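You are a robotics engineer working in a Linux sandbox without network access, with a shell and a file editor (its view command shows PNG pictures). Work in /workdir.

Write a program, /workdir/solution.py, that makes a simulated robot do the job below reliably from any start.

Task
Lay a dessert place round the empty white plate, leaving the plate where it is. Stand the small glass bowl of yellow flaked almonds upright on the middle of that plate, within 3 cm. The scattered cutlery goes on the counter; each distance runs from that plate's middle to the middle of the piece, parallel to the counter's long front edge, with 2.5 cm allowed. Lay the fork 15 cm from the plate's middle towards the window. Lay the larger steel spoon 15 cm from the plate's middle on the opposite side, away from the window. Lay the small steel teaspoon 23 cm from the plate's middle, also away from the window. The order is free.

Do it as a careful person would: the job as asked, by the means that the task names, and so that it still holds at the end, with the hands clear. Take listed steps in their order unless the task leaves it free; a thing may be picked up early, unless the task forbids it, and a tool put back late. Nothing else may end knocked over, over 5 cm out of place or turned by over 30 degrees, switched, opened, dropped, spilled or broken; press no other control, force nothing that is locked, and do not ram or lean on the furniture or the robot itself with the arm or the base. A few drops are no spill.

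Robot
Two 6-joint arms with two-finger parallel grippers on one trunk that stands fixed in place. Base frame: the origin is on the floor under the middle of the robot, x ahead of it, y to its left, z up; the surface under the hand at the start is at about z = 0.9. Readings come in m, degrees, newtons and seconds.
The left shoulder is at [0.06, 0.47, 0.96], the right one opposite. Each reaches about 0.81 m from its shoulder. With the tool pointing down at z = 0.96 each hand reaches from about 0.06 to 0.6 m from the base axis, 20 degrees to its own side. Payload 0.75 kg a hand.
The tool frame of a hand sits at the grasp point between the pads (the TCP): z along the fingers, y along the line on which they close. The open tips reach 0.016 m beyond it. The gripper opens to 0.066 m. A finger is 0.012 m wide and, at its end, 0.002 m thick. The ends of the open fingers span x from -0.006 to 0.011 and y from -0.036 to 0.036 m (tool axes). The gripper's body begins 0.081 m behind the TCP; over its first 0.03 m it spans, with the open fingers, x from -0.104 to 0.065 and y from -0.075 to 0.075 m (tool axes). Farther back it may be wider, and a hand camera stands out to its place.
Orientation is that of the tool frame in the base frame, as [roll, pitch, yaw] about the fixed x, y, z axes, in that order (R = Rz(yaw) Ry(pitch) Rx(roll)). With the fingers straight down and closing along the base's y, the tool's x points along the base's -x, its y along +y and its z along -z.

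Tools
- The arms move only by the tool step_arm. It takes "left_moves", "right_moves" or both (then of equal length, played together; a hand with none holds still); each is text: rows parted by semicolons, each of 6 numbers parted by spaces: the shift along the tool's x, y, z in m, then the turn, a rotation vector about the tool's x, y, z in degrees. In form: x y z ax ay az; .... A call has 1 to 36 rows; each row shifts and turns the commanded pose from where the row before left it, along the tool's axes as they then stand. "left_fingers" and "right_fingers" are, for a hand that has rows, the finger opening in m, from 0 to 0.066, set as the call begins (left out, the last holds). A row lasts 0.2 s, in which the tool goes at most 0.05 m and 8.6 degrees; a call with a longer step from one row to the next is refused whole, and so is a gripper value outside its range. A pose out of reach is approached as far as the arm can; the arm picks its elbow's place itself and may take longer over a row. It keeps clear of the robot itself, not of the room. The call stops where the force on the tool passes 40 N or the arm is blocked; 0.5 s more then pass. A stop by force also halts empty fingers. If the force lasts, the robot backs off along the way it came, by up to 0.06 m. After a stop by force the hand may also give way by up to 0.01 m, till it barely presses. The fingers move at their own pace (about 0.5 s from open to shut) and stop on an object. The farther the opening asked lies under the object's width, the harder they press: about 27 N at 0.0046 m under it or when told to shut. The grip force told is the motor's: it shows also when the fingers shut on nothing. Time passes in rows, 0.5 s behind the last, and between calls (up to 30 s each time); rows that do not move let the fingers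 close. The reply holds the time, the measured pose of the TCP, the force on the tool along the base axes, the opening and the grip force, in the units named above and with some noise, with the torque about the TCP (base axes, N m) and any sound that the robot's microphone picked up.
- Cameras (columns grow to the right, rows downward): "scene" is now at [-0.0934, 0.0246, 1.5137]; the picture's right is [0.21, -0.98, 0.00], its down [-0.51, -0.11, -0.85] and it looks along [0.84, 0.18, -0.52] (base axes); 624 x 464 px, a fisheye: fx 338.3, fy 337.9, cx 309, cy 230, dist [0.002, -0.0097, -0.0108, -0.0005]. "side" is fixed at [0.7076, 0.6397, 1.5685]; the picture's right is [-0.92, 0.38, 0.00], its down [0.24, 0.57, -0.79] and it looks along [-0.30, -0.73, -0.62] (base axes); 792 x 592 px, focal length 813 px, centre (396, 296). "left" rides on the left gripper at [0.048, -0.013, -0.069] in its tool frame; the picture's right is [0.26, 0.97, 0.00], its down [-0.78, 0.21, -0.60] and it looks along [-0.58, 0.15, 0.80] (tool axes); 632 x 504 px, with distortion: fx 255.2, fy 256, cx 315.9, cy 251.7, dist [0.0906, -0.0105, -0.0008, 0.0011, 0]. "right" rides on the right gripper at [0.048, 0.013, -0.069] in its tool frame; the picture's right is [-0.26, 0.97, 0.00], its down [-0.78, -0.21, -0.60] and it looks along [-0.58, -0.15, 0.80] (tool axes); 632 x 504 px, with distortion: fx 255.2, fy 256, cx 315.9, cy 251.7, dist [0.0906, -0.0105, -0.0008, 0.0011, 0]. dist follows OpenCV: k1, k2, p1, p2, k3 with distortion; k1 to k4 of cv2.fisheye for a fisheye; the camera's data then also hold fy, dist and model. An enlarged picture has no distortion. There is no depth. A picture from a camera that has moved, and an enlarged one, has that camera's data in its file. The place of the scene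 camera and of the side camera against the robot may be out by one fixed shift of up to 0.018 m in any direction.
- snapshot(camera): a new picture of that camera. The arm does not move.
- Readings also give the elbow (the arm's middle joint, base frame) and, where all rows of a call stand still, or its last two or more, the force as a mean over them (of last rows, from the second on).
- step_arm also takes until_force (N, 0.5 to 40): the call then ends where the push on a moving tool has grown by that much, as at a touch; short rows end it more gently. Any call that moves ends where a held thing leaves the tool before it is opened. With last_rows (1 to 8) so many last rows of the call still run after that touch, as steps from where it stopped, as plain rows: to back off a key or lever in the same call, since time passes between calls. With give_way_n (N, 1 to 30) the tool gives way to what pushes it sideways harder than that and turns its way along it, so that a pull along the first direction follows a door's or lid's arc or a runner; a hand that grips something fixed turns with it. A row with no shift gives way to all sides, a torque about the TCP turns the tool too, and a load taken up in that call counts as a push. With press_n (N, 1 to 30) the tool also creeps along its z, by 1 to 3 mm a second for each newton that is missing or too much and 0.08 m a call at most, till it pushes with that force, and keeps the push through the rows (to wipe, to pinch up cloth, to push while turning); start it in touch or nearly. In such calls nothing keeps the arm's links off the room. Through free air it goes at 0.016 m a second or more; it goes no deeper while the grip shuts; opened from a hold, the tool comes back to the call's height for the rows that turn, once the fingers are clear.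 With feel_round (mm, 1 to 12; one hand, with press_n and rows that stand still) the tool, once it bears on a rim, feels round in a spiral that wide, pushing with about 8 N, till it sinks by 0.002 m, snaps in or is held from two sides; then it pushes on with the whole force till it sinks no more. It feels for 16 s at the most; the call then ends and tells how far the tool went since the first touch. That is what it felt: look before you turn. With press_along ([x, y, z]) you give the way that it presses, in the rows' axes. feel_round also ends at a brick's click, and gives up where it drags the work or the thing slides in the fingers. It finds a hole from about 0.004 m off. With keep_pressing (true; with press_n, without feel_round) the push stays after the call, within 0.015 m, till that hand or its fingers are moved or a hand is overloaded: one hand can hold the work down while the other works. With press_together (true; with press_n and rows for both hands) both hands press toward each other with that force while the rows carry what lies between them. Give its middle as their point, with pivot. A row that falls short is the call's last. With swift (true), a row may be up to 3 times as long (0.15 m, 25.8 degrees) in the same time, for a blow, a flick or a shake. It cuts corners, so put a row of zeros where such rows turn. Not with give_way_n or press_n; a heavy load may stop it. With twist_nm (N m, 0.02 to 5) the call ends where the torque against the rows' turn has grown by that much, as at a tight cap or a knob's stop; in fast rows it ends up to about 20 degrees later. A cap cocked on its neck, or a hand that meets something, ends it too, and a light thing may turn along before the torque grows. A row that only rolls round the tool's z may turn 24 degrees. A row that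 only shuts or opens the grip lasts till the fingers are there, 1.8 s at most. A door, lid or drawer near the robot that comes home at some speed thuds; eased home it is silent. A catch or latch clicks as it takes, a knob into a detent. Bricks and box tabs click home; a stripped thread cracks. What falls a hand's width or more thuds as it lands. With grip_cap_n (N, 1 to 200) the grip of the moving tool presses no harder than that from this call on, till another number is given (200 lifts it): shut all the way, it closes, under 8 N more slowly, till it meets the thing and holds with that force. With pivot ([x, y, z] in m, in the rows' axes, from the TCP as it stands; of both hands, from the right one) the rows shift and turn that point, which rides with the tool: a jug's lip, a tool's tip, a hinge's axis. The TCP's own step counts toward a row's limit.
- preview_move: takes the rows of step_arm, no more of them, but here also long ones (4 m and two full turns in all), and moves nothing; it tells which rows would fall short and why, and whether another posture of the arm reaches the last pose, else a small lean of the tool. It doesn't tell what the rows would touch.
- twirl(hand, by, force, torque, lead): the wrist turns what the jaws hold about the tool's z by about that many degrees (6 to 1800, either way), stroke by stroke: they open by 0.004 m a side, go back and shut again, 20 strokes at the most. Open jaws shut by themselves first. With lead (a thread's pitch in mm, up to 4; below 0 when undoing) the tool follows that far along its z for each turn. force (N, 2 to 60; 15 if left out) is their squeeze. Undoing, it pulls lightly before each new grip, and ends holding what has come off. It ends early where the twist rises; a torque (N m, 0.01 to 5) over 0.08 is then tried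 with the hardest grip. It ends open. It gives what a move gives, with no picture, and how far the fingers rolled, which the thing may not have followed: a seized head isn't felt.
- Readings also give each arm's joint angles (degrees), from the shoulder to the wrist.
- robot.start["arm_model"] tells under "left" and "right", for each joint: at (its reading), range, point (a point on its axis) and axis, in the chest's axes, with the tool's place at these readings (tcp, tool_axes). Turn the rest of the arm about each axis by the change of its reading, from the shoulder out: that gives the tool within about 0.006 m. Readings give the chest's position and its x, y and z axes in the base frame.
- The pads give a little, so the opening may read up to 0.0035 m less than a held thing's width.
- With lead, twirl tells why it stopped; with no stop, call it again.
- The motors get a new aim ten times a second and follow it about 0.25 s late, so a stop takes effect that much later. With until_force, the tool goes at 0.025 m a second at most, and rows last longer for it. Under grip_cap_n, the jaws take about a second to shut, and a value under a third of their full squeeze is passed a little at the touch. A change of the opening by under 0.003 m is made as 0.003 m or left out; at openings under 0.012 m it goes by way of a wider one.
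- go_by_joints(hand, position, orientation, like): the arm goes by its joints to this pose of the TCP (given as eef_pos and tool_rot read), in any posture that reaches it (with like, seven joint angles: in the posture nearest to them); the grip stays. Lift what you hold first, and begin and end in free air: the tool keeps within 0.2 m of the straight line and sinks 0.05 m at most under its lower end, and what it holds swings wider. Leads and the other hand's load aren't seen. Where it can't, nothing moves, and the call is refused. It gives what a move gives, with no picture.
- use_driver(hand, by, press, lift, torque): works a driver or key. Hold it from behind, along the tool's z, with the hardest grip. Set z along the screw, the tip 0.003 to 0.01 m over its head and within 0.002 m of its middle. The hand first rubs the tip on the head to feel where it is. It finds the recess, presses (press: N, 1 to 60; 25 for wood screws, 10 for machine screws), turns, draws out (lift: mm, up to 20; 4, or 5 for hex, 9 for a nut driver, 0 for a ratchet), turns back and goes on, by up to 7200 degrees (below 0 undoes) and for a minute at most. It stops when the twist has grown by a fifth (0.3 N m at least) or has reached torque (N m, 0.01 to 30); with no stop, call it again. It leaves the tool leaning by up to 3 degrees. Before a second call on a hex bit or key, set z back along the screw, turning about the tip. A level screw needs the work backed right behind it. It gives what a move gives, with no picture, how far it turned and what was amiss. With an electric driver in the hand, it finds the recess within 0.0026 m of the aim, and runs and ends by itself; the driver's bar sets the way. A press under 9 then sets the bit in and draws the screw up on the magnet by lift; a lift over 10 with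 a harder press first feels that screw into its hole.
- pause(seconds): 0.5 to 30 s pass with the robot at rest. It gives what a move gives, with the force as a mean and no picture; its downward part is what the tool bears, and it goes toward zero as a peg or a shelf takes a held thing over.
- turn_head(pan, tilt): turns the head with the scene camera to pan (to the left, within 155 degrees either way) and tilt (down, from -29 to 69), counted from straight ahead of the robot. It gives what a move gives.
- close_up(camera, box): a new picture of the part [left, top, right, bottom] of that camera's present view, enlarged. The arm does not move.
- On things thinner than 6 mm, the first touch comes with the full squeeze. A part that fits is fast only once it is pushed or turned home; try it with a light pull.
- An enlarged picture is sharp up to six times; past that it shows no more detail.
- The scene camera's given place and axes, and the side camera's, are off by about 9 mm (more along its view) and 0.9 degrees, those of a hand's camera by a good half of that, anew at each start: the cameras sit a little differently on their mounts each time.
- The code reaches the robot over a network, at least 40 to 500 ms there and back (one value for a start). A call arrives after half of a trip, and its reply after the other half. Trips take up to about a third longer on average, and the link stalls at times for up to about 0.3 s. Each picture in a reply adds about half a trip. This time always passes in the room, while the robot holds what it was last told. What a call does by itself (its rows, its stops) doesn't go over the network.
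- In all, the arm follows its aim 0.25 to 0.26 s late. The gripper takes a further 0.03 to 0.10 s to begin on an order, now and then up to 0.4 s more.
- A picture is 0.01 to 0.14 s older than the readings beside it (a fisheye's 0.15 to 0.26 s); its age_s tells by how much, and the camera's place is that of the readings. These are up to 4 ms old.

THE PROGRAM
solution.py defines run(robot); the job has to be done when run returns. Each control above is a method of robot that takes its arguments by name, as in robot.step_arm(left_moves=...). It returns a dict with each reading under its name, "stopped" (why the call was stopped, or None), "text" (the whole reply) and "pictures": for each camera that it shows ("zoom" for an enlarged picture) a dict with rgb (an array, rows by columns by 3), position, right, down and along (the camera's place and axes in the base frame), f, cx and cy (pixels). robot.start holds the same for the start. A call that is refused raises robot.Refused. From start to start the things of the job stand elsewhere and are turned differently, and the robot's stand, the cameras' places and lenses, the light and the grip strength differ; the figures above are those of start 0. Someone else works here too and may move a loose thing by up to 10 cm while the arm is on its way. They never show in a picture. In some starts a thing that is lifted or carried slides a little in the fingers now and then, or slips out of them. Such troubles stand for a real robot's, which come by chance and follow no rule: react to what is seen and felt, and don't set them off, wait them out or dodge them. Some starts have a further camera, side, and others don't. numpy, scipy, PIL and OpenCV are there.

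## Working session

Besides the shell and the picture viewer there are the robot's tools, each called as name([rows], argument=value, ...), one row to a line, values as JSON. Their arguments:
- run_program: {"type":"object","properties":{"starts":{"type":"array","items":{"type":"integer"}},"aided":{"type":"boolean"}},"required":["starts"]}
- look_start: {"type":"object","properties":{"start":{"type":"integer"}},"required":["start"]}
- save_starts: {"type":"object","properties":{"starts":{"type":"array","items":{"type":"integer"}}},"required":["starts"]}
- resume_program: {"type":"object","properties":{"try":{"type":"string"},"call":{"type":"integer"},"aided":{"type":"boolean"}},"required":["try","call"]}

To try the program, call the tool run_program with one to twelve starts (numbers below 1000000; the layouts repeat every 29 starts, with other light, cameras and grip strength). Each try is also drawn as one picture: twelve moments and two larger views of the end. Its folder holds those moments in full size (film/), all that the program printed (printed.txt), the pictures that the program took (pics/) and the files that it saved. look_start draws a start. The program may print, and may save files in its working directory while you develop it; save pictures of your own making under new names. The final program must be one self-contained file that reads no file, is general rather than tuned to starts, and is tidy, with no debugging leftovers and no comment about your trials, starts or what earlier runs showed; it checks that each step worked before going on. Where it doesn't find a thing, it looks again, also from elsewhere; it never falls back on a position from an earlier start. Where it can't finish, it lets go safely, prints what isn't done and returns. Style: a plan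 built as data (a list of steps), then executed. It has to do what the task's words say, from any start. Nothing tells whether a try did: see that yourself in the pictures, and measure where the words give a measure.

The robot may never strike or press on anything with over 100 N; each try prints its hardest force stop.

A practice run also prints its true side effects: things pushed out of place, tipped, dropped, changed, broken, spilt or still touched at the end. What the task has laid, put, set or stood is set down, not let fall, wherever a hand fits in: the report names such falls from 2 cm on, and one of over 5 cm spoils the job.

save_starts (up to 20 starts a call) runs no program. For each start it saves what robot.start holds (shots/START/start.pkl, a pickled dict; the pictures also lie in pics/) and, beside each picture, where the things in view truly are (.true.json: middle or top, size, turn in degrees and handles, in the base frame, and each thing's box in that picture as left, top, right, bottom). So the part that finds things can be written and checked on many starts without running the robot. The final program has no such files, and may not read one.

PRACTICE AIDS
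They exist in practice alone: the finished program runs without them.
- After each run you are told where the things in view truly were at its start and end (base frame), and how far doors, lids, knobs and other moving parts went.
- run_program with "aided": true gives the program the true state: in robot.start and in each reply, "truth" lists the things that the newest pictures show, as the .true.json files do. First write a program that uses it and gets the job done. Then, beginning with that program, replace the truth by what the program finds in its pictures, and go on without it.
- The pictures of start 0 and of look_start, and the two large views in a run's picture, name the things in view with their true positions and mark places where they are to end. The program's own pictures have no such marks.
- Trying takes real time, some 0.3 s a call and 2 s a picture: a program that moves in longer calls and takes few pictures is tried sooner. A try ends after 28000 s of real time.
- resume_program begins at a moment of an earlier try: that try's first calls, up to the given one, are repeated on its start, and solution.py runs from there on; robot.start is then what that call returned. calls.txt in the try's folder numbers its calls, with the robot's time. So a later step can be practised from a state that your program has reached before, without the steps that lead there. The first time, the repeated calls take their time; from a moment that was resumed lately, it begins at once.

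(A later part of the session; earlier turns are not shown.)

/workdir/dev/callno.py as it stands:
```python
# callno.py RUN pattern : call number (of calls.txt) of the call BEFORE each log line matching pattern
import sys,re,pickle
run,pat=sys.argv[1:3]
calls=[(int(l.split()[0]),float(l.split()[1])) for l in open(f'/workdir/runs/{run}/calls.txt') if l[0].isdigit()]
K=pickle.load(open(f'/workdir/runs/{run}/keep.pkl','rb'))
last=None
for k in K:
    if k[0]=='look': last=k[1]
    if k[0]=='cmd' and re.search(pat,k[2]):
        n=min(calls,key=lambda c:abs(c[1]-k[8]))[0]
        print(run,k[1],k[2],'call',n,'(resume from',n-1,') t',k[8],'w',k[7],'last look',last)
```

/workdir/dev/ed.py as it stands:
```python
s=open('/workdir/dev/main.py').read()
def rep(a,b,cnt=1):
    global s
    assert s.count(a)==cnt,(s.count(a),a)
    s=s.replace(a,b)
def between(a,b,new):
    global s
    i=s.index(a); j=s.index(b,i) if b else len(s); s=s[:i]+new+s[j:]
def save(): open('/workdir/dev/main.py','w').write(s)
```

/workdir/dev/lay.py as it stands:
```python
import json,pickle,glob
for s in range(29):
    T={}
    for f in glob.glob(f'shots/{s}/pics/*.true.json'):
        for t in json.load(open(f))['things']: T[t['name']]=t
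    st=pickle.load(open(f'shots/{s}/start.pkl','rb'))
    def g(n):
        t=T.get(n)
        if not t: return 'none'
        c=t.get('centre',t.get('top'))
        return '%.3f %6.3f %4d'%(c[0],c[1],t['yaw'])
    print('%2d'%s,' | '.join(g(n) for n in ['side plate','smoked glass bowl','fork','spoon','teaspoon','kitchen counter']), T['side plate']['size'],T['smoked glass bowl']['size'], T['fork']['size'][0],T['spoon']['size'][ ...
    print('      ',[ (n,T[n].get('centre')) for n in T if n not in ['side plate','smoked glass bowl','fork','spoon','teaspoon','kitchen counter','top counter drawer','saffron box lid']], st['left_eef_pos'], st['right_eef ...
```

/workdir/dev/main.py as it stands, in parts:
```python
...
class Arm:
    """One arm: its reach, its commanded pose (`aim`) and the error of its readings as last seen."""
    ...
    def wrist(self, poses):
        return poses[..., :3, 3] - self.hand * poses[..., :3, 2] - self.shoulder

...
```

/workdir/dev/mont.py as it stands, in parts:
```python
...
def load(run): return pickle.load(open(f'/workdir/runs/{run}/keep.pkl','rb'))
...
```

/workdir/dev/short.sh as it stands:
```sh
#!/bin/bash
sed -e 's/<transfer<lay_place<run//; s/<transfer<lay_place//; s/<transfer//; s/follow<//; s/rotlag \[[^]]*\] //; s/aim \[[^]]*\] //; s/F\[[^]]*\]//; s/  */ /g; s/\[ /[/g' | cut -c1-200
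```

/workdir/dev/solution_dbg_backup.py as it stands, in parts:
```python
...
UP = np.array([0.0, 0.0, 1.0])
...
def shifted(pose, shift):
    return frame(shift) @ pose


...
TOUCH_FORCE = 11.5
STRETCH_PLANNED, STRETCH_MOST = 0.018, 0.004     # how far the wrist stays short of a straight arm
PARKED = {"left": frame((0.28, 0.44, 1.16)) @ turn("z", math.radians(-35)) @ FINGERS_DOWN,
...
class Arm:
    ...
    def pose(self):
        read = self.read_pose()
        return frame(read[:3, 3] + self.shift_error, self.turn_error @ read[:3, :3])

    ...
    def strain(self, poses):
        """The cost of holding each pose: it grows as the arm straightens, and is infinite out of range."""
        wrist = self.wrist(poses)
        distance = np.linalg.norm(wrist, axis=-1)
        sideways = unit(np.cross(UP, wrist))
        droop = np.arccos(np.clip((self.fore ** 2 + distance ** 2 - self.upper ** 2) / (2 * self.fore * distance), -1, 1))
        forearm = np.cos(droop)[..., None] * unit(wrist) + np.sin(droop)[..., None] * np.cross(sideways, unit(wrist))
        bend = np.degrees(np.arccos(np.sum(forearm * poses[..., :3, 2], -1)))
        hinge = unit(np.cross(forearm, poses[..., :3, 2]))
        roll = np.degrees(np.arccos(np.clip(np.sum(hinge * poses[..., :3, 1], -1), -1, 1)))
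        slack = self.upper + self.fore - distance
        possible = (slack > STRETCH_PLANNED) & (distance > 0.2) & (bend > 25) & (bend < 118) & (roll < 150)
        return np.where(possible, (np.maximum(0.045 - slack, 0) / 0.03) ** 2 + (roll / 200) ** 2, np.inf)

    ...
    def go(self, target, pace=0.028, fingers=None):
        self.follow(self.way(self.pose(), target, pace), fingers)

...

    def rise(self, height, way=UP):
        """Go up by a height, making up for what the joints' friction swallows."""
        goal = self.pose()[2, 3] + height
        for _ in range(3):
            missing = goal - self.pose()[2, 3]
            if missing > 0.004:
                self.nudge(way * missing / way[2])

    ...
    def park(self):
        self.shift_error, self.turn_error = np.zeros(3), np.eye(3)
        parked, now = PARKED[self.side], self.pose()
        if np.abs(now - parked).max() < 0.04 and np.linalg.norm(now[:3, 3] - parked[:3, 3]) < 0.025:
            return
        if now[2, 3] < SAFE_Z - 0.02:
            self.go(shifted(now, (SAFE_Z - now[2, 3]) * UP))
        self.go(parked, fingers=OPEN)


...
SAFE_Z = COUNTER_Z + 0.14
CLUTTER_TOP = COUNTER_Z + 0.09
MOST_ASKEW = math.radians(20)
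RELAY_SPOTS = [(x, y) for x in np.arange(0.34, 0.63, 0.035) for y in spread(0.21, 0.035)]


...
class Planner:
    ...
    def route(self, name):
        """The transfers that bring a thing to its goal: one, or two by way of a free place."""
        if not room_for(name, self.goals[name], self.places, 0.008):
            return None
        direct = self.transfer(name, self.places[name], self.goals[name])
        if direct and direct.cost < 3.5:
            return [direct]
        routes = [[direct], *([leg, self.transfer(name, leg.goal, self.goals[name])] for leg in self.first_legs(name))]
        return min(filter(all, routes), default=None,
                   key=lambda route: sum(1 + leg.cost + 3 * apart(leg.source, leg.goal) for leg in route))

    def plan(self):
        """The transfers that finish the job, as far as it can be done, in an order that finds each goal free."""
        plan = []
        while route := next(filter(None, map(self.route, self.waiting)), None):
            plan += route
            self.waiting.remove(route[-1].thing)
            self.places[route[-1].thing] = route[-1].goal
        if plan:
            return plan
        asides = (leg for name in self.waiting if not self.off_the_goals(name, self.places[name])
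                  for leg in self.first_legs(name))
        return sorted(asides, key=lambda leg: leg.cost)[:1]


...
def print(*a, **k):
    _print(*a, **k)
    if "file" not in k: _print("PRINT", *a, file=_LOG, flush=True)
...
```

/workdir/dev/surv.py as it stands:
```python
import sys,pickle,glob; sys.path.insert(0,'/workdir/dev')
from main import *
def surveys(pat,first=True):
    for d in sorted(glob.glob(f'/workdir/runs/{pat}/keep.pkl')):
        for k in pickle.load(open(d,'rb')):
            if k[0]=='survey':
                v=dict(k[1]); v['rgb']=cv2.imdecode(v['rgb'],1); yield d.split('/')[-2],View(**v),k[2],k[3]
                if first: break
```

resume_program(try="012_start30", call=83)

```text
start 30: the program ran to its end; ended at 169 s after 18 calls; force stops 4, the hardest at 40 N; side effects: almond bowl is still touched; picture: runs/013_start30/film.png
truly, at the start (base frame, m): smoked glass bowl middle [0.689, -0.208, 0.926], turned -90.0 degrees; side plate middle [0.547, 0.1, 0.91], turned -90.0 degrees; fork middle [0.305, 0.177, 0.911], turned -75.0 degrees; kitchen counter top [0.685, -0.4, 0.9], turned -90.0 degrees; spoon middle [0.318, -0.15, 0.909], turned 70.0 degrees; teaspoon middle [0.545, -0.321, 0.907], turned -30.0 degrees; top counter drawer middle [0.482, -0.4, 0.771], slid to 0.0 (shut 0.0, open 0.475); saffron box lid middle [0.697, -0.299, 0.93], turned -92.0 degrees
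truly, at the end (base frame, m): smoked glass bowl middle [0.394, -0.149, 0.948], turned -52.0 degrees; side plate middle [0.547, 0.1, 0.91], turned -90.0 degrees; fork middle [0.305, 0.177, 0.911], turned -75.0 degrees; kitchen counter top [0.685, -0.4, 0.9], turned -90.0 degrees; spoon middle [0.318, -0.15, 0.909], turned 70.0 degrees; teaspoon middle [0.545, -0.321, 0.907], turned -30.0 degrees; top counter drawer middle [0.482, -0.4, 0.771], slid to 0.0 (shut 0.0, open 0.475); saffron box middle [0.696, -0.298, 0.925], turned -92.0 degrees; saffron box lid middle [0.698, -0.299, 0.93], turned -92.0 degrees; grape middle [0.729, -0.262, 0.927], turned -90.0 degrees; grape middle [0.731, -0.281, 0.914], turned -90.0 degrees; grape middle [0.746, -0.251, 0.929], turned -90.0 degrees; grape middle [0.735, -0.284, 0.933], turned -90.0 degrees; grape middle [0.725, -0.315, 0.914], turned -90.0 degrees; grape middle [0.746, -0.293, 0.915], turned -90.0 degrees; grape middle [0.754, -0.273, 0.914], turned -90.0 degrees
truly, parts that move: top counter drawer slides from 0 (shut) to 475 (open) mm: 0 at the start, 0 to 0 on the way, 0 at the end
start sl 13 aimsl 13 z 978 aimz 978 |F| 35 Fr -35 [50.  35.3 57.9] None
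in3 sl 15 aimsl 16 z 973 aimz 979 |F| 24 Fr 24 [49.8 36.3 57.5] None
in3 sl 17 aimsl 18 z 961 aimz 980 |F| 36 Fr 36 [49.6 38.4 56.7] None
in3 sl 19 aimsl 19 z 955 aimz 955 |F| 20 Fr -20 [49.4 39.9 56.1] stopped in row 1 (le
in3 sl 20 aimsl 21 z 948 aimz 956 |F| 27 Fr 26 [49.3 41.1 55.9] None
in3 sl 23 aimsl 24 z 940 aimz 957 |F| 38 Fr 37 [49.1 42.7 55.2] None
in3 sl 26 aimsl 27 z 940 aimz 958 |F| 39 Fr 39 [48.1 44.6 54.3] None
in3 sl 29 aimsl 29 z 940 aimz 959 |F| 39 Fr 38 [47.1 46.4 53.6] None
in3 sl 31 aimsl 32 z 940 aimz 960 |F| 38 Fr 37 [46.3 47.9 53. ] None
in3 sl 34 aimsl 35 z 940 aimz 961 |F| 38 Fr 37 [45.4 49.5 52.4] None
in3 sl 36 aimsl 37 z 940 aimz 962 |F| 36 Fr 35 [44.7 50.8 52. ] None
in3 sl 39 aimsl 40 z 941 aimz 963 |F| 37 Fr 36 [43.6 52.5 51.5] None
in3 sl 41 aimsl 42 z 942 aimz 964 |F| 35 Fr 34 [42.8 53.8 50.9] None
out sl 5 aimsl 6 z 996 aimz 990 |F| 37 Fr -37 [52.3 26.5 66. ] None
in40/20 sl 11 aimsl 11 z 970 aimz 970 |F| 35 Fr -35 [50.9 33.2 63.3] stopped in row 5 (le
out sl 6 aimsl 6 z 989 aimz 990 |F| 35 Fr -35 [51.8 27.9 67.6] None
in40/10 sl 12 aimsl 12 z 970 aimz 970 |F| 38 Fr -38 [50.2 33.8 65.4] stopped in row 4 (le
out sl 6 aimsl 6 z 989 aimz 990 |F| 34 Fr -33 [51.8 27.2 70.3] None
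in40/5 sl 14 aimsl 14 z 965 aimz 965 |F| 38 Fr -38 [49.4 35.5 67. ] stopped in row 3 (le
```

```bash
cd /workdir/dev; python3 t11.py; python3 lay.py | cut -c1-200
```

```text
0 bowl/r c2.9 t42 sl55/19 az-143 cam26 | fork/l c0.0 t0 sl231/61 | spoo/r c0.6 t25 sl155/44 | teas/r c0.3 t10 sl271/36 0.0s
1 bowl/r c0.8 t31 sl41/218 az157 cam63 ->0.41,-0.17 | bowl/l c2.4 t42 sl22/116 az163 cam73 | fork/l c0.0 t0 sl201/57 | spoo/r c0.8 t25 sl255/32 | teas/r c0.3 t18 sl120/48 0.2s
2 bowl/r c1.5 t39 sl32/171 az147 cam72 ->0.34,-0.00 | bowl/l c0.5 t24 sl95/37 az47 cam52 | fork/l c0.2 t10 sl180/35 | spoo/r c1.0 t31 sl272/37 | teas/r c0.5 t18 sl145/44 0.1s
3 bowl/r c2.0 t42 sl30/131 az167 cam73 ->0.41,-0.00 | bowl/l c0.0 t16 sl45/61 az-177 cam40 | fork/l c0.1 t0 sl235/99 | spoo/l c0.9 t18 sl33/39 | teas/r c3.1 t36 sl149/27 1.1s
4 bowl/r c0.4 t21 sl36/44 az-173 cam42 ->0.41,-0.04 | bowl/l c0.1 t16 sl44/43 az87 cam40 | fork/l c0.1 t10 sl192/68 | spoo/r c2.9 t36 sl218/25 | teas/r c1.1 t31 sl314/38 0.3s
5 bowl/r c2.4 t42 sl43/22 az127 cam73 | fork/l c0.0 t0 sl164/102 | spoo/r c0.6 t18 sl109/35 | teas/r c0.2 t10 sl191/50 0.0s
6 bowl/r c1.9 t39 sl67/22 az117 cam72 | fork/l c0.1 t10 sl252/49 | spoo/r c0.5 t25 sl220/41 | teas/r c0.2 t10 sl92/41 0.0s
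7 bowl/r c1.3 t31 sl50/24 az127 cam63 | fork/l c0.1 t10 sl59/63 | spoo/r c0.3 t18 sl183/43 | teas/r c0.2 t10 sl206/64 0.0s
8 bowl/r c0.8 t31 sl41/109 az157 cam63 ->0.38,-0.00 | bowl/l c0.2 t16 sl46/39 az57 cam40 | fork/l c0.1 t10 sl239/64 | spoo/r c1.0 t31 sl276/44 | teas/r c0.4 t18 sl98/43 0.2s
9 bowl/r c2.4 t42 sl69/20 az117 cam73 | fork/l c0.1 t10 sl106/59 | spoo/r c0.7 t25 sl282/45 | teas/r c0.3 t18 sl203/57 0.0s
10 bowl/r c1.3 t39 sl52/39 az137 cam72 | fork/l c0.0 t0 sl195/60 | spoo/r c0.3 t18 sl238/43 | teas/r c0.1 t0 sl72/39 0.0s
11 bowl/r c0.8 t31 sl41/54 az157 cam63 | fork/l c0.2 t10 sl241/37 | spoo/r c0.0 t0 sl85/55 | teas/r c0.1 t0 sl254/88 0.0s
12 bowl/r c1.3 t39 sl41/157 az157 cam72 ->0.41,-0.04 | bowl/l c0.1 t16 sl44/64 az163 cam40 | fork/l c0.0 t0 sl215/112 | spoo/l c0.9 t10 sl45/34 | teas/r c2.1 t36 sl210/31 1.7s
13 bowl/r c1.7 t39 sl45/26 az117 cam72 | fork/l c0.0 t0 sl179/90 | spoo/r c0.5 t18 sl206/49 | teas/r c0.1 t10 sl212/62 0.0s
14 bowl/r c2.6 t42 sl69/18 az117 cam73 | fork/l c0.0 t0 sl146/62 | spoo/r c0.7 t25 sl196/46 | teas/r c0.2 t10 sl187/38 0.0s
15 bowl/r c0.8 t31 sl41/208 az157 cam63 ->0.41,-0.14 | bowl/l c1.3 t39 sl39/110 az67 cam72 | fork/l c0.0 t0 sl185/64 | spoo/r c1.1 t31 sl220/30 | teas/r c0.5 t18 sl239/33 0.4s
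16 bowl/r c2.3 t42 sl43/23 az127 cam73 | fork/l c0.1 t0 sl232/77 | spoo/r c0.6 t18 sl142/34 | teas/r c0.2 t10 sl277/46 0.0s
17 bowl/r c0.3 t20 sl40/130 az-137 cam51 ->0.44,-0.14 | bowl/l c1.8 t39 sl23/46 az173 cam72 | fork/l c0.1 t10 sl83/39 | spoo/r c1.0 t31 sl303/37 | teas/r c0.4 t18 sl295/45 0.2s
18 bowl/r c1.5 t39 sl67/32 az117 cam72 | fork/l c0.1 t10 sl244/65 | spoo/r c0.4 t18 sl274/34 | teas/r c0.1 t10 sl168/55 0.0s
19 bowl/r c1.7 t39 sl45/26 az117 cam72 ->0.38,0.17 | bowl/l c0.3 t21 sl168/44 az67 cam42 | fork/l c0.1 t10 sl110/53 | spoo/r c0.8 t25 sl312/33 | teas/r c0.3 t18 sl180/44 0.2s
20 bowl/r c0.5 t24 sl42/37 az147 cam52 | fork/l c0.8 t25 sl280/34 | spoo/r c0.1 t10 sl228/39 | teas/r c0.1 t10 sl129/68 0.0s
21 bowl/r c1.5 t39 sl52/31 az137 cam72 | fork/l c0.0 t0 sl182/42 | spoo/r c0.4 t18 sl230/33 | teas/r c0.2 t10 sl165/56 0.0s
22 bowl/r c0.8 t31 sl41/46 az157 cam63 | fork/l c0.3 t18 sl192/48 | spoo/r c0.0 t0 sl212/43 | teas/r c0.1 t0 sl157/75 0.0s
23 bowl/r c2.1 t42 sl47/27 az117 cam73 | fork/l c0.0 t0 sl216/59 | spoo/r c0.5 t25 sl263/38 | teas/r c0.2 t10 sl293/46 0.0s
24 bowl/r c0.4 t24 sl41/42 az147 cam52 | fork/l c0.7 t25 sl204/44 | spoo/r c0.1 t10 sl240/53 | teas/r c0.0 t0 sl276/50 0.0s
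25 bowl/r c0.3 t20 sl40/45 az-137 cam51 ->0.41,-0.00 | bowl/l c0.3 t21 sl53/42 az-177 cam42 | fork/l c0.1 t10 sl214/52 | spoo/r c0.9 t31 sl271/39 | teas/r c0.4 t18 sl203/36 0.1s
26 bowl/r c0.3 t20 sl40/48 az-137 cam51 | fork/l c0.6 t25 sl149/46 | spoo/r c0.1 t0 sl221/42 | teas/r c0.1 t0 sl133/69 0.0s
27 bowl/r c1.5 t39 sl52/31 az137 cam72 | fork/l c0.0 t0 sl208/51 | spoo/r c0.4 t18 sl264/34 | teas/r c0.2 t10 sl74/58 0.0s
28 bowl/r c0.4 t21 sl36/58 az-173 cam42 ->0.34,-0.00 | bowl/l c0.1 t16 sl54/48 az-167 cam40 | fork/l c0.0 t0 sl201/49 | spoo/r c1.1 t31 sl191/33 | teas/r c0.5 t18 sl286/34 0.2sTraceback (most recent call last):
  File "/workdir/dev/lay.py", line 6, in <module>
    st=pickle.load(open(f'shots/{s}/start.pkl','rb'))
                   ~~~~^^^^^^^^^^^^^^^^^^^^^^^^^^^^^
FileNotFoundError: [Errno 2] No such file or directory: 'shots/0/start.pkl'
```

```bash
cd /workdir/dev; cat > t33.py <<'E'
import sys,pickle,glob,numpy as np; sys.path.insert(0,'/workdir/dev')
from main import *
# slack (read) at grips and after rise, and min during transfers
for d in sorted(sum((glob.glob('/workdir/runs/%s_start*'%a) for a in sys.argv[1:]),[])):
    K=pickle.load(open(d+'/keep.pkl','rb'))
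    class R: start=K[0][1]
    arms={s:Arm(R,s) for s in ('left','right')}; out=[]; look=None
    for i,k in enumerate(K):
        if k[0]=='look': look=k
        if k[0]=='cmd':
            a=arms[k[1]]; sl=lambda p:1000*(a.upper+a.fore-np.linalg.norm(a.wrist(p)))
            if k[2].startswith('grip<take'): out.append('| %s take %.0f'%(k[1][0],sl(k[5])))
            if k[2].startswith('nudge<rise<transfer'): out.append('^%.0f'%sl(k[5]))
            if k[2].startswith('grip<let_go'): out.append('put %.0f'%sl(k[5]))
            if 'force on' in k[11]: out.append('STOP')
    print(d[-11:],*out)
E
python3 t33.py 012; sed -n 1,28p ../runs/012_start41/log.txt | ./short.sh
```

```text
012_start17 | r take 64 ^55 ^50 put 19 | l take 262 ^251 ^242 put 37 | l take 74 ^66 ^62 put 45 | r take 304 ^295 ^287 put 39 | r take 294 ^283 ^277 put 261 | r take 335 ^324 ^319 put 68
012_start29 | r take 36 ^28 ^25 put 178 | l take 49 ^39 ^36 put 54 | l take 229 ^220 ^214 put 65 | r take 147 put 148 | r take 187 put 187 | r take 157 ^150 ^144 put 35 | r take 267 ^257 ^251 put 30
/012_start3 | r take 28 ^20 put 144 | l take 46 ^36 ^34 put 73 | l take 240 ^232 ^227 put 110 | l take 84 put 84 | l take 66 put 66 | l take 102 put 102 | l take 85 ^80 ^75 ^73 put 46 | l take 50 put 50 | l take 53 put 53 | r take 153 ^148 ^140 put 31
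012_start30 | r take 31 ^22 ^19 put 214 | l take 25 ^17 ^15 STOP put 29 | l take 18 ^11 STOP put 20 STOP | r take 123 ^113 ^106 ^103 put 139 | l take 17 ^10 ^8 STOP put 19 STOP put 34 | l take 16 ^9 STOP put 21 STOP | l take 15 ^7 STOP put 20 STOP | r take 142 ^132 ^124 put 141 | l take 16 ^8 STOP put 22 STOP
012_start31 | l take 186 ^179 ^172 put 37 | r take 40 ^32 ^30 put 155 | l take 57 ^49 ^44 put 37 STOP | r take 280 ^271 ^264 put 49 | r take 150 ^143 ^138 ^136 put 37
012_start41 | r take 23 ^14 STOP put 24 | r take 33 ^25 ^21 put 163 | l take 48 ^38 ^35 put 74 put 190 | l take 126 ^119 ^114 ^112 put 83 | l take 53 ^45 ^43 put 36 | r take 205 ^201 ^194 put 194 | r take 214 ^210 ^202 put 32
012_start43 | l take 152 ^147 ^139 put 63 | r take 52 ^41 ^39 put 64 | l take 118 ^109 ^100 put 58 | r take 195 ^188 ^178 put 48 STOP | r take 206 ^200 ^191 put 64
/012_start9 | r take 78 ^69 ^64 ^62 put 46 | l take 108 ^102 ^96 ^93 put 58 | r take 290 ^282 ^272 put 46 | r take 185 ^178 ^171 put 46
t3 l n8 go<park<photograph lag [3. -1.2 -2.1] true [283. 438.8 1157.9] rot [-0.6 0.2 -35. ] w65.9 g0 
t6 r n9 go<park<photograph lag [3.2 1.2 -2.3] true [283.2 -468.8 1157.7] rot [-0.7 0.4 24.8] w65.9 g0 
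 MOUNT left 0.98 [-0.1 1.7 5.8]
 MOUNT right 0.99 [-0.3 0.1 -6.4]
SURVEY {'plate': [533.0, 247.0, 900.0, 0], 'bowl': [687.0, -159.0, 900.0, 0], 'fork': [335.0, 225.0, 900.0, -75], 'spoon': [279.0, 15.0, 900.0, 70], 'teaspoon': [467.0, -301.0, 900.0, -31]}
PRINT bowl: right hand, to x 0.410, y -0.035
t30 r n16 go<close_in<take lag [-1.3 -3. -5.8] true [568.9 -206.2 1081.1] rot [-0.7 -32.9 82.6] w65.9 g0 
 LOOK #3 close_in<take<execute n74 shift [-2.3 0.4 3.2] turn [0.2 -0.9 2. ] true [566.6 -205.8 1084.3] 0.5s
t32 r n5 go<close_in<take lag [-1.4 -2.8 -6. ] true [596.9 -181.1 1033.3] rot [-0.8 -34.5 82.8] w65.9 g0 
 LOOK #4 close_in<take<execute n79 shift [-2.2 -0.2 2.9] turn [0.3 -0.9 1.9] true [597. -181.7 1033. ] 0.4s
 NEAR bowl (array([-1.8, -1.8, 0. ]), 0.0)
t34 r n3 go<close_in<take lag [-1.4 -2.9 -6.9] true [609. -171.2 1002.7] rot [-0.5 -34.4 82.3] w65.9 g0 
 LOOK #5 close_in<take<execute n63 shift [-2. -0. 2.6] turn [0.3 -0.9 1.9] true [609.2 -171. 1002.4] 0.4s
 NEAR bowl (array([-0.8, 0.2, 0. ]), 0.0)
t35 r n2 go<close_in<take lag [-0.9 -3.6 -7.1] true [618.6 -162.9 982.1] rot [-0.6 -34.6 82.3] w40.0 g0 
 LOOK #6 close_in<take<execute n34 shift [-1.9 -0.3 2.8] turn [0.4 -0.9 1.9] true [618.7 -163.2 982.3] 0.3s
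 NEAR bowl (array([0.2, 0.2, 0. ]), 0.0)
t37 r n4 go<take lag [-0.2 -4.7 -7.4] true [629.2 -154.1 959.8] rot [-0.5 -34.5 81.9] w40.0 g0 
t38 r n2 go<settle<take lag [-0.4 -4. -6.4] true [633.9 -147.5 949.1] rot [-1.1 -34.5 82.1] w40.0 g0 
t40 r n3 grip<take<execute lag [0.3 -2.9 -8.4] true [634.6 -146.4 947.1] rot [-1. -34.5 82. ] w3.1 g33 
 TAKEN bowl error [-1.3 0.2 1.7] dz -1.0 rot [0.3 0.2 0.1] w3.1
t41 r n3 nudge<rise<execute lag [-0.3 -2.3 -10. ] true [634. -145.8 977.5] rot [-0.8 -34.4 82.1] w3.1 g32 
t42 r n2 carry<execute lag [2.3 -3. -14.6] true [632. -144.3 972.8] rot [-0.6 -33.8 82.1] w3.1 g32 
t43 r n2 carry<execute lag [0. 0. 0.] true [621.7 -140.4 958.1] rot [-0.5 -32.3 81.5] w3.1 g33 stopped in row 2 (right hand): the force on the tool passed its limit at 40 N (the readings are from afte
t44 r n2 carry<put_back lag [-0.2 0.5 -0.4] true [634.4 -145.9 972.7] rot [-0.8 -34.6 81.7] w3.1 g33 
t45 r n1 nudge<sink_to_touch<put_back lag [0.4 0.5 2.9] true [635. -145.9 973. ] rot [-0.8 -34.7 81.8] w3.1 g33 
t46 r n1 nudge<sink_to_touch<put_back lag [1. 0.8 2.8] true [635.3 -145.6 969.9] rot [-0.9 -34.8 81.8] w3.1 g33 
t47 r n1 nudge<sink_to_touch<put_back lag [1.6 0.9 2.2] true [635.4 -145.6 966.3] rot [-0.8 -34.7 81.7] w3.1 g33 
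```

```bash
cd /workdir/dev; cat > /tmp/e.py <<'E'
from ed import *
rep("(np.maximum(0.045 - slack, 0) / 0.03) ** 2","(np.maximum(0.05 - slack, 0) / 0.018) ** 2")
rep("direct.cost < 3.5","direct.cost < EASY")
rep("MOST_ASKEW = math.radians(20)\n","MOST_ASKEW = math.radians(20)\nEASY = 2.0       # the cost of a transfer that needs no search for a better way\n")
rep("""        while route := next(filter(None, map(self.route, self.waiting)), None):
""","""        while routes := list(filter(None, map(self.route, self.waiting))):
            route = min(routes, key=lambda route: max(EASY, *(leg.cost for leg in route)))
""")
save()
E
PYTHONPATH=. python3 /tmp/e.py; python3 t11.py
```

```text
0 bowl/r c0.9 t31 sl43/195 az-117 cam63 ->0.38,-0.11 | bowl/l c0.4 t24 sl49/51 az87 cam52 | fork/l c0.0 t0 sl231/61 | spoo/r c0.8 t25 sl155/44 | teas/r c0.4 t10 sl271/51 0.4s
1 fork/l c0.0 t0 sl201/57 | bowl/r c0.9 t31 sl43/89 az-117 cam63 ->0.38,0.03 | bowl/l c0.1 t16 sl55/53 az-157 cam40 | spoo/r c0.9 t31 sl275/46 | teas/r c0.3 t18 sl120/48 0.6s
2 bowl/r c1.9 t42 sl42/175 az147 cam73 ->0.34,-0.00 | bowl/l c0.7 t31 sl139/49 az-167 cam63 | fork/l c0.3 t18 sl204/61 | spoo/r c1.2 t36 sl287/49 | teas/r c0.6 t25 sl160/53 0.1s
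3 fork/l c0.1 t0 sl235/99 | spoo/l c1.3 t10 sl50/46 | teas/r c0.4 t0 sl90/75 | teas/l c1.2 t36 sl49/44 | bowl/r c3.1 t42 sl30/53 az167 cam73 ->0.38,0.14 | bowl/l c0.0 t16 sl130/54 az57 cam40 26.1s
4 bowl/r c0.5 t24 sl44/89 az-137 cam52 ->0.41,-0.04 | bowl/l c0.2 t16 sl54/49 az153 cam40 | fork/l c0.1 t10 sl192/68 | teas/r c1.5 t31 sl314/38 | spoo/r c3.7 t36 sl218/40 22.7s
5 bowl/r c0.9 t31 sl43/199 az-117 cam63 ->0.34,-0.07 | bowl/l c0.1 t16 sl53/50 az153 cam40 | fork/l c0.0 t0 sl164/102 | spoo/r c0.7 t25 sl130/52 | teas/r c0.2 t10 sl191/50 0.3s
6 fork/l c0.1 t10 sl252/49 | spoo/r c0.6 t25 sl220/56 | bowl/r c0.3 t21 sl47/58 az177 cam42 ->0.38,-0.04 | bowl/l c0.5 t24 sl56/46 az-167 cam52 | teas/r c0.3 t18 sl109/66 1.5s
7 bowl/r c1.5 t39 sl67/43 az117 cam72 | fork/l c0.1 t10 sl59/63 | spoo/r c0.4 t18 sl183/43 | teas/r c0.2 t10 sl206/64 0.1s
8 bowl/r c0.9 t31 sl43/153 az-117 cam63 ->0.38,-0.04 | bowl/l c0.2 t20 sl51/49 az-167 cam51 | fork/l c0.1 t10 sl239/64 | spoo/r c1.1 t31 sl276/44 | teas/r c0.5 t18 sl98/43 0.3s
9 fork/l c0.1 t10 sl106/59 | bowl/r c0.3 t21 sl46/64 az177 cam42 ->0.41,-0.04 | bowl/l c0.3 t21 sl58/49 az87 cam42 | spoo/r c0.7 t25 sl282/45 | teas/r c0.3 t18 sl203/57 0.5s
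10 bowl/r c1.6 t39 sl52/39 az137 cam72 | fork/l c0.0 t0 sl195/60 | spoo/r c0.4 t18 sl238/43 | teas/r c0.2 t10 sl91/68 0.0s
11 bowl/r c0.9 t31 sl43/65 az-117 cam63 | fork/l c0.3 t18 sl262/59 | spoo/r c0.0 t0 sl85/55 | teas/r c0.1 t0 sl254/88 0.0s
12 bowl/r c1.5 t39 sl41/157 az157 cam72 ->0.41,-0.04 | bowl/l c0.1 t16 sl55/64 az153 cam40 | fork/l c0.0 t0 sl215/112 | spoo/l c1.4 t10 sl45/49 | teas/r c2.8 t36 sl210/47 29.8s
13 fork/l c0.0 t0 sl179/90 | spoo/r c0.5 t18 sl206/49 | bowl/r c0.5 t24 sl43/95 az-137 cam52 ->0.34,-0.00 | bowl/l c0.0 t16 sl51/50 az47 cam40 | teas/r c0.1 t10 sl212/62 0.6s
14 fork/l c0.0 t0 sl146/62 | bowl/r c0.3 t21 sl47/52 az177 cam42 ->0.34,0.07 | bowl/l c0.1 t16 sl98/50 az47 cam40 | spoo/r c0.7 t25 sl196/46 | teas/r c0.3 t18 sl211/62 0.2s
15 bowl/r c0.9 t31 sl43/203 az-117 cam63 ->0.41,-0.14 | bowl/l c1.6 t39 sl39/110 az67 cam72 | fork/l c0.0 t0 sl185/64 | spoo/r c1.5 t31 sl220/46 | teas/r c0.6 t18 sl239/49 0.5s
16 bowl/r c0.9 t31 sl43/136 az-117 cam63 ->0.34,-0.00 | bowl/l c0.0 t16 sl51/53 az47 cam40 | fork/l c0.1 t0 sl232/77 | spoo/r c0.7 t25 sl163/51 | teas/r c0.3 t10 sl277/46 0.3s
17 fork/l c0.2 t18 sl110/64 | bowl/r c0.3 t21 sl46/64 az177 cam42 ->0.41,-0.04 | bowl/l c0.7 t24 sl60/41 az-177 cam52 | spoo/r c1.2 t36 sl318/49 | teas/r c0.5 t25 sl316/54 1.1s
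18 bowl/r c1.9 t42 sl70/43 az117 cam73 | fork/l c0.1 t10 sl244/65 | spoo/r c0.4 t18 sl274/49 | teas/r c0.1 t10 sl168/55 0.1s
19 fork/l c0.1 t10 sl110/53 | bowl/r c0.5 t24 sl43/88 az-137 cam52 ->0.41,-0.04 | bowl/l c0.4 t24 sl61/49 az67 cam52 | spoo/r c0.9 t31 sl331/48 | teas/r c0.4 t18 sl180/44 0.9s
20 bowl/r c0.7 t31 sl51/50 az127 cam63 | fork/l c0.9 t31 sl300/50 | spoo/r c0.2 t18 sl254/64 | teas/r c0.1 t10 sl129/68 0.1s
21 bowl/r c2.0 t42 sl59/41 az137 cam73 | fork/l c0.1 t10 sl214/72 | spoo/r c0.5 t18 sl230/49 | teas/r c0.2 t10 sl165/56 0.1s
22 bowl/r c0.9 t31 sl43/54 az-117 cam63 | fork/l c0.3 t18 sl192/48 | spoo/r c0.1 t10 sl243/73 | teas/r c0.1 t0 sl157/75 0.0s
23 fork/l c0.0 t0 sl216/59 | bowl/r c0.6 t24 sl44/53 az177 cam52 ->0.34,0.07 | bowl/l c0.1 t16 sl98/48 az-157 cam40 | spoo/r c0.6 t25 sl263/54 | teas/r c0.3 t10 sl293/46 0.5s
24 bowl/r c0.4 t24 sl50/48 az-127 cam52 | fork/l c0.8 t25 sl204/44 | spoo/r c0.1 t10 sl240/53 | teas/r c0.0 t0 sl276/50 0.0s
25 bowl/r c0.3 t21 sl46/53 az177 cam42 ->0.41,-0.00 | bowl/l c0.3 t21 sl53/48 az-177 cam42 | fork/l c0.1 t10 sl214/52 | spoo/r c1.2 t36 sl286/51 | teas/r c0.5 t18 sl203/49 0.2s
26 bowl/r c0.4 t24 sl51/51 az157 cam52 | fork/l c0.7 t25 sl149/46 | spoo/r c0.1 t10 sl247/73 | teas/r c0.1 t0 sl133/69 0.0s
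27 bowl/r c2.0 t42 sl58/43 az137 cam73 | fork/l c0.0 t0 sl208/51 | spoo/r c0.5 t18 sl264/50 | teas/r c0.2 t10 sl74/58 0.1s
28 bowl/r c0.5 t24 sl44/95 az-137 cam52 ->0.34,-0.00 | bowl/l c0.1 t16 sl51/50 az47 cam40 | fork/l c0.0 t0 sl201/49 | spoo/r c1.3 t36 sl206/44 | teas/r c0.6 t18 sl286/49 0.3s
```

```bash
cd /workdir/dev; cat > /tmp/e.py <<'E'
from ed import *
rep("""        while routes := list(filter(None, map(self.route, self.waiting))):
            route = min(routes, key=lambda route: max(EASY, *(leg.cost for leg in route)))
""","""        while route := self.next_route():
""")
rep('''    def plan(self):
''','''    def next_route(self):
        """The first route that is easy, or else the easiest."""
        routes = {}
        for route in filter(None, map(self.route, self.waiting)):
            routes[max(leg.cost for leg in route)] = route
            if min(routes) < EASY:
                break
        return routes[min(routes)] if routes else None

    def plan(self):
''')
rep('''    def rise(self, height, way=UP):
        """Go up by a height, making up for what the joints' friction swallows."""
        goal = self.pose()[2, 3] + height
''','''    def rise(self, height, way=UP):
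        """Go up by a height, making up for what the joints' friction swallows. A long arm gets no straighter."""
        goal, wrist = self.pose()[2, 3] + height, self.wrist(self.aim)
        if np.linalg.norm(wrist) > self.upper + self.fore - STRETCH_EASY and way @ wrist > 0:
            way = way - (way @ wrist) * wrist / (wrist @ wrist)
''')
rep("STRETCH_PLANNED, STRETCH_MOST = 0.018, 0.004     # how far the wrist stays short of a straight arm",
"""# How far the wrist stays short of a straight arm, where the joints' friction reads as a large force.
STRETCH_EASY, STRETCH_PLANNED, STRETCH_MOST = 0.075, 0.018, 0.008""")
rep("""        if now[2, 3] < SAFE_Z - 0.02:
            self.go(shifted(now, (SAFE_Z - now[2, 3]) * UP))
""","""        if now[2, 3] < SAFE_Z - 0.02:
            self.rise(SAFE_Z - now[2, 3])
""")
save()
E
PYTHONPATH=. python3 /tmp/e.py; cd ..; grep -E "PRINT|TAKEN|grip<take|SURVEY" runs/012_start3/log.txt | dev/short.sh;  grep -E "PRINT|TAKEN|grip<take|SURVEY" runs/012_start29/log.txt | dev/short.sh; cat dev/mont.py
```

```text
SURVEY {'plate': [547.0, 265.0, 900.0, 0], 'bowl': [687.0, -107.0, 900.0, 0], 'fork': [352.0, 290.0, 900.0, -75], 'spoon': [315.0, 39.0, 900.0, 71], 'teaspoon': [495.0, -235.0, 900.0, -30]}
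PRINT bowl: right hand, to x 0.410, y -0.000
t42 r n3 grip<take<execute lag [0.9 -2.8 -7. ] true [638.1 -94.7 947.7] rot [2.3 -46.2 83.8] w2.9 g29 
 TAKEN bowl error [-0.1 -0.8 1.6] dz -0.8 rot [0.1 -0.1 -0. ] w2.9
SURVEY {'plate': [547.0, 265.0, 900.0, 0], 'bowl': [420.0, 3.0, 900.0, 0], 'fork': [352.0, 290.0, 900.0, -75], 'spoon': [307.0, 88.0, 900.0, 74], 'teaspoon': [496.0, -235.0, 900.0, -30]}
PRINT bowl: left hand, to x 0.547, y 0.265
t118 l n3 grip<take<execute lag [-0.1 -0.7 4.7] true [368.9 1.5 947.2] rot [12.4 -12.7 -89.1] w2.3 g29 
 TAKEN bowl error [0.5 0.7 -0. ] dz 0.2 rot [0. -0.2 -0.3] w2.3
SURVEY {'plate': [547.0, 265.0, 900.0, 0], 'bowl': [542.0, 259.0, 907.0, 0], 'fork': [352.0, 290.0, 900.0, -75], 'spoon': [307.0, 87.0, 900.0, 74], 'teaspoon': [498.0, -236.0, 900.0, -31]}
PRINT fork: left hand, to x 0.547, y 0.415
t189 l n3 grip<take<execute lag [0.1 -0.7 2.9] true [349. 303.2 917. ] rot [-0.3 0.4 -74.7] w6.9 g29 
 TAKEN fork error [1.2 -0. -1. ] dz 1.0 rot [0.5 0.2 0.1] w6.9
SURVEY {'plate': [547.0, 265.0, 900.0, 0], 'bowl': [542.0, 259.0, 907.0, 0], 'fork': [545.0, 414.0, 900.0, 0], 'spoon': [307.0, 87.0, 900.0, 74], 'teaspoon': [498.0, -236.0, 900.0, -31]}
PRINT spoon: left hand, to x 0.548, y 0.115
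t267 l n3 grip<take<execute lag [1.3 0. 1.9] true [302.9 76.4 919.3] rot [9.5 -15.3 74.4] w0.0 g30 
PRINT setback: the fingers missed the spoon
SURVEY {'plate': [547.0, 265.0, 900.0, 0], 'bowl': [542.0, 259.0, 907.0, 0], 'fork': [545.0, 414.0, 900.0, 0], 'spoon': [296.0, 88.0, 900.0, 98], 'teaspoon': [498.0, -236.0, 900.0, -31]}
PRINT spoon: left hand, to x 0.548, y 0.115
t315 l n3 grip<take<execute lag [1.3 -1. 2.5] true [298.1 72.6 917.8] rot [12.7 14.6 -79.4] w1.1 g30 
PRINT setback: the spoon has rolled on to its edge in the fingers
SURVEY {'plate': [547.0, 265.0, 900.0, 0], 'bowl': [542.0, 259.0, 907.0, 0], 'fork': [545.0, 414.0, 900.0, 0], 'spoon': [309.0, 88.0, 900.0, 73], 'teaspoon': [496.0, -236.0, 900.0, -30]}
PRINT spoon: left hand, to x 0.548, y 0.115
t364 l n3 grip<take<execute lag [0.6 -1.8 4.1] true [306.1 77.3 919. ] rot [3.8 -8.2 73. ] w0.0 g28 
PRINT setback: the fingers missed the spoon
SURVEY {'plate': [547.0, 265.0, 900.0, 0], 'bowl': [542.0, 259.0, 907.0, 0], 'fork': [545.0, 414.0, 900.0, 0], 'spoon': [297.0, 88.0, 900.0, 101], 'teaspoon': [496.0, -236.0, 900.0, -30]}
PRINT spoon: left hand, to x 0.548, y 0.115
t411 l n3 grip<take<execute lag [1.5 -1.5 2.6] true [301.2 70.4 917.4] rot [7. 8.1 -78.2] w6.3 g29 
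 TAKEN spoon error [-1.3 -0.6 -1.7] dz 1.5 rot [-0.3 -0.1 0.2] w6.3
SURVEY {'plate': [547.0, 265.0, 900.0, 0], 'bowl': [542.0, 259.0, 907.0, 0], 'fork': [545.0, 414.0, 900.0, 0], 'spoon': [545.0, 102.0, 900.0, -22], 'teaspoon': [498.0, -236.0, 900.0, -31]}
PRINT spoon: left hand, to x 0.548, y 0.115
t487 l n3 grip<take<execute lag [-0.5 -1.3 1.3] true [535.2 106.7 919. ] rot [-3.5 -18.2 -21.9] w0.0 g30 
PRINT setback: the fingers missed the spoon
SURVEY {'plate': [547.0, 265.0, 900.0, 0], 'bowl': [542.0, 259.0, 907.0, 0], 'fork': [545.0, 414.0, 900.0, 0], 'spoon': [538.0, 94.0, 900.0, -43], 'teaspoon': [498.0, -236.0, 900.0, -31]}
PRINT spoon: left hand, to x 0.548, y 0.115
t529 l n3 grip<take<execute lag [-0.6 -1.3 4.3] true [529.4 100.6 919.2] rot [-6.8 -17.2 -42.4] w0.8 g29 
PRINT setback: the spoon has rolled on to its edge in the fingers
SURVEY {'plate': [547.0, 265.0, 900.0, 0], 'bowl': [542.0, 259.0, 907.0, 0], 'fork': [545.0, 414.0, 900.0, 0], 'spoon': [546.0, 108.0, 900.0, -18], 'teaspoon': [496.0, -236.0, 900.0, -30]}
PRINT teaspoon: right hand, to x 0.548, y 0.035
t573 r n3 grip<take<execute lag [0.5 -3.6 2. ] true [484.6 -229.2 920.1] rot [-9.5 -35.7 -28.9] w5.7 g29 
 TAKEN teaspoon error [-0.8 -0.7 -1.5] dz 1.7 rot [-0.4 -0.5 -0.4] w5.7
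SURVEY {'plate': [547.0, 265.0, 900.0, 0], 'bowl': [542.0, 259.0, 907.0, 0], 'fork': [545.0, 414.0, 900.0, 0], 'spoon': [546.0, 108.0, 900.0, -18], 'teaspoon': [551.0, 36.0, 900.0, 0]}
PRINT done: the place is laid
SURVEY {'plate': [542.0, 93.0, 900.0, 0], 'bowl': [689.0, -209.0, 900.0, 0], 'fork': [299.0, 215.0, 900.0, -75], 'spoon': [299.0, 1.0, 900.0, 70], 'teaspoon': [309.0, -284.0, 900.0, -31]}
PRINT bowl: right hand, to x 0.375, y -0.070
t41 r n3 grip<take<execute lag [-0.8 -0.3 -1.2] true [640.7 -187.1 946.7] rot [-3.6 -33.5 72.6] w3.2 g32 
 TAKEN bowl error [-0.9 0.2 2. ] dz -1.4 rot [-0.1 0.1 -0.1] w3.2
SURVEY {'plate': [542.0, 93.0, 900.0, 0], 'bowl': [383.0, -64.0, 900.0, 0], 'fork': [299.0, 215.0, 900.0, -75], 'spoon': [299.0, 1.0, 900.0, 70], 'teaspoon': [308.0, -283.0, 900.0, -30]}
PRINT bowl: left hand, to x 0.542, y 0.093
t118 l n3 grip<take<execute lag [1. 0.5 6.7] true [377.7 -11.2 947.4] rot [-16.1 -1.4 9.7] w3.2 g33 
 TAKEN bowl error [1.1 -0.4 -0.3] dz 0.4 rot [0.1 -0. 0.2] w3.2
SURVEY {'plate': [542.0, 93.0, 900.0, 0], 'bowl': [544.0, 91.0, 907.0, 0], 'fork': [299.0, 216.0, 900.0, -76], 'spoon': [299.0, 1.0, 900.0, 70], 'teaspoon': [309.0, -284.0, 900.0, -31]}
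PRINT fork: left hand, to x 0.543, y 0.243
t185 l n3 grip<take<execute lag [0. -0.4 3.2] true [296.5 226.1 917.3] rot [0. 0.3 -75.1] w6.8 g34 
 TAKEN fork error [0.7 -0.2 -1.3] dz 1.3 rot [0.1 0.3 -0.1] w6.8
SURVEY {'plate': [542.0, 93.0, 900.0, 0], 'bowl': [544.0, 91.0, 907.0, 0], 'fork': [541.0, 243.0, 900.0, -1], 'spoon': [299.0, 1.0, 900.0, 70], 'teaspoon': [309.0, -284.0, 900.0, -31]}
PRINT spoon: right hand, to x 0.541, y -0.057
t259 r n3 grip<take<execute lag [1.3 1.4 4.3] true [288.3 -27.5 920.7] rot [11.7 -16.4 69.6] w0.0 g26 
PRINT setback: the fingers missed the spoon
SURVEY {'plate': [542.0, 93.0, 900.0, 0], 'bowl': [544.0, 91.0, 907.0, 0], 'fork': [541.0, 243.0, 900.0, -1], 'spoon': [319.0, -57.0, 900.0, 75], 'teaspoon': [309.0, -284.0, 900.0, -31]}
PRINT spoon: right hand, to x 0.541, y -0.057
t304 r n3 grip<take<execute lag [0.2 1.4 6. ] true [314.6 -67.9 920.2] rot [16.7 -22.3 73.1] w1.3 g33 
PRINT setback: the spoon has rolled on to its edge in the fingers
SURVEY {'plate': [542.0, 93.0, 900.0, 0], 'bowl': [544.0, 91.0, 907.0, 0], 'fork': [541.0, 243.0, 900.0, -1], 'spoon': [315.0, -53.0, 900.0, 106], 'teaspoon': [308.0, -283.0, 900.0, -31]}
PRINT spoon: right hand, to x 0.541, y -0.057
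t353 r n3 grip<take<execute lag [-1. 0.3 4.6] true [316. -65.3 921.3] rot [23.4 -17.8 103.5] w6.2 g33 
 TAKEN spoon error [-1.5 1.7 -2.4] dz 2.8 rot [-0. -0.5 -0.1] w6.2
SURVEY {'plate': [542.0, 93.0, 900.0, 0], 'bowl': [544.0, 91.0, 907.0, 0], 'fork': [541.0, 243.0, 900.0, -1], 'spoon': [539.0, -46.0, 900.0, 17], 'teaspoon': [308.0, -283.0, 900.0, -30]}
PRINT teaspoon: right hand, to x 0.540, y -0.137
t431 r n3 grip<take<execute lag [1.8 0.5 4.6] true [302.1 -279.8 919.4] rot [-3. -9.9 -30.4] w5.5 g33 
 TAKEN teaspoon error [-0.2 -0.2 -2. ] dz 2.0 rot [0.2 -0.2 -0.1] w5.5
SURVEY {'plate': [542.0, 93.0, 900.0, 0], 'bowl': [544.0, 91.0, 907.0, 0], 'fork': [541.0, 243.0, 900.0, -1], 'spoon': [539.0, -46.0, 900.0, 17], 'teaspoon': [541.0, -137.0, 900.0, 0]}
PRINT done: the place is laid
import sys,pickle,cv2,numpy as np
def load(run): return pickle.load(open(f'/workdir/runs/{run}/keep.pkl','rb'))
if __name__=='__main__':
    K=load(sys.argv[1]); ids=[int(a) for a in sys.argv[2:]]
    ims={k[1]:k[4]['rgb'] for k in K if k[0]=='look'}
    out=[]
    for i in ids:
        im=(255*(ims[i]/255.)**0.7).astype('uint8')[...,::-1].copy(); cv2.putText(im,str(i),(5,25),0,0.9,(0,255,255),2); out.append(im)
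    n=3 if len(out)>4 else 2
    while len(out)%n: out.append(out[0]*0)
    m=np.vstack([np.hstack(out[i:i+n]) for i in range(0,len(out),n)])
    if n==3: m=cv2.resize(m,None,fx=0.8,fy=0.8,interpolation=cv2.INTER_AREA)
    cv2.imwrite('/workdir/dev/v.png',m)
```

```bash
cd /workdir/dev; python3 callno.py 012_start3 "grip<take"; python3 callno.py 012_start29 "grip<take"; cat > exp3.py <<'E'
import numpy as np, cv2
SIDE="left"
def run(robot):
    s=SIDE; pics=[]
    def pic(tag):
        p=robot.close_up(camera=s,box=[195,90,435,330])["pictures"]["zoom"]["rgb"]; p=cv2.resize(p,(420,420),interpolation=cv2.INTER_AREA)
        p=(255*(p/255.)**0.7).astype('uint8'); cv2.putText(p,tag,(5,25),0,0.8,(255,255,0),2); pics.append(p)
    def step(f):
        r=robot.step_arm(**{f"{s}_moves":";".join(["0 0 0 0 0 0"]*3),f"{s}_fingers":f})
        print(f,"w%.1f g%.1f"%(1000*r[s+"_gripper_width"],r[s+"_grip_force"]),r[s+"_eef_pos"],r["stopped"]); pic("%.0f -> %.1f"%(1000*f,1000*r[s+"_gripper_width"]))
    pic("start")
    for f in (0.022,0.016,0.012,0.006,0.0): step(f)
    cv2.imwrite("m.png",np.vstack([np.hstack(pics[:3]),np.hstack(pics[3:6])])[...,::-1])
E
cp exp3.py ../solution.py
```

```text
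012_start3 right grip<take<transfer<execute call 25 (resume from 24 ) t 41.7 w 0.0029 last look 6
012_start3 left grip<take<transfer<execute call 87 (resume from 86 ) t 117.9 w 0.0023 last look 11
012_start3 left grip<take<transfer<execute call 148 (resume from 147 ) t 188.8 w 0.0069 last look 16
012_start3 left grip<take<transfer<execute call 213 (resume from 212 ) t 266.6 w 0.0 last look 21
012_start3 left grip<take<transfer<execute call 246 (resume from 245 ) t 314.8 w 0.0011 last look 25
012_start3 left grip<take<transfer<execute call 281 (resume from 280 ) t 363.7 w 0.0 last look 29
012_start3 left grip<take<transfer<execute call 314 (resume from 313 ) t 411.0 w 0.0063 last look 33
012_start3 left grip<take<transfer<execute call 375 (resume from 374 ) t 487.1 w 0.0 last look 38
012_start3 left grip<take<transfer<execute call 406 (resume from 405 ) t 529.4 w 0.0008 last look 42
012_start3 right grip<take<transfer<execute call 438 (resume from 437 ) t 573.2 w 0.0057 last look 46
012_start29 right grip<take<transfer<execute call 25 (resume from 24 ) t 41.2 w 0.0032 last look 6
012_start29 left grip<take<transfer<execute call 90 (resume from 89 ) t 117.8 w 0.0032 last look 11
012_start29 left grip<take<transfer<execute call 146 (resume from 145 ) t 184.7 w 0.0068 last look 16
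012_start29 right grip<take<transfer<execute call 208 (resume from 207 ) t 258.6 w 0.0 last look 21
012_start29 right grip<take<transfer<execute call 240 (resume from 239 ) t 304.4 w 0.0013 last look 25
012_start29 right grip<take<transfer<execute call 271 (resume from 270 ) t 352.6 w 0.0062 last look 29
012_start29 right grip<take<transfer<execute call 338 (resume from 337 ) t 431.0 w 0.0055 last look 34
```

resume_program(try="012_start3", call=212)

```text
start 3: the program ran to its end; ended at 273 s after 11 calls; force stops 0; side effects: dessert spoon is still touched; picture: runs/014_start3/film.png
truly, at the start (base frame, m): smoked glass bowl middle [0.689, -0.108, 0.926], turned -90.0 degrees; side plate middle [0.548, 0.263, 0.91], turned -90.0 degrees; fork middle [0.354, 0.292, 0.911], turned -75.0 degrees; kitchen counter top [0.685, -0.3, 0.9], turned -90.0 degrees; spoon middle [0.317, 0.036, 0.909], turned 70.0 degrees; teaspoon middle [0.497, -0.237, 0.907], turned -30.0 degrees; whisk middle [0.575, -0.63, 0.927], turned 86.0 degrees; wooden spoon middle [0.517, -0.87, 0.908], turned 92.0 degrees; hob heat dial middle [0.669, -0.88, 0.937], turned to 210.0 degrees (shut 210.0, open 0.0); fluted glass bowl middle [0.7, -0.475, 0.928], turned -83.0 degrees
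truly, at the end (base frame, m): smoked glass bowl middle [0.547, 0.257, 0.933], turned -39.0 degrees; side plate middle [0.548, 0.263, 0.91], turned -90.0 degrees; fork middle [0.548, 0.414, 0.911], turned 0.0 degrees; kitchen counter top [0.685, -0.3, 0.9], turned -90.0 degrees; spoon middle [0.302, 0.084, 0.918], turned 85.0 degrees; teaspoon middle [0.497, -0.237, 0.907], turned -30.0 degrees; whisk middle [0.575, -0.63, 0.927], turned 86.0 degrees; top counter drawer middle [0.482, -0.3, 0.771], slid to 0.0 (shut 0.0, open 0.475)
truly, parts that move: hob heat dial turns from 210 (shut) to 0 (open) degrees: 210 at the start, 210 to 210 on the way, 210 at the end; top counter drawer slides from 0 (shut) to 475 (open) mm: 0 at the start, 0 to 0 on the way, 0 at the end; baking cupboard door turns from 0 (shut) to 108 (open) degrees: 0 at the start, 0 to 0 on the way, 0 at the end
0.022 w21.8 g0.0 [0.3022, 0.0684, 0.9173] None
0.016 w15.8 g0.0 [0.3019, 0.0685, 0.9172] None
0.012 w11.8 g0.0 [0.3015, 0.0685, 0.9172] None
0.006 w5.7 g0.8 [0.3017, 0.0682, 0.9171] stopped in row 2 (left hand): the held thing left the tool; the commanded pose is now the measured one
0.0 w0.0 g24.9 [0.3019, 0.0685, 0.9172] None
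```

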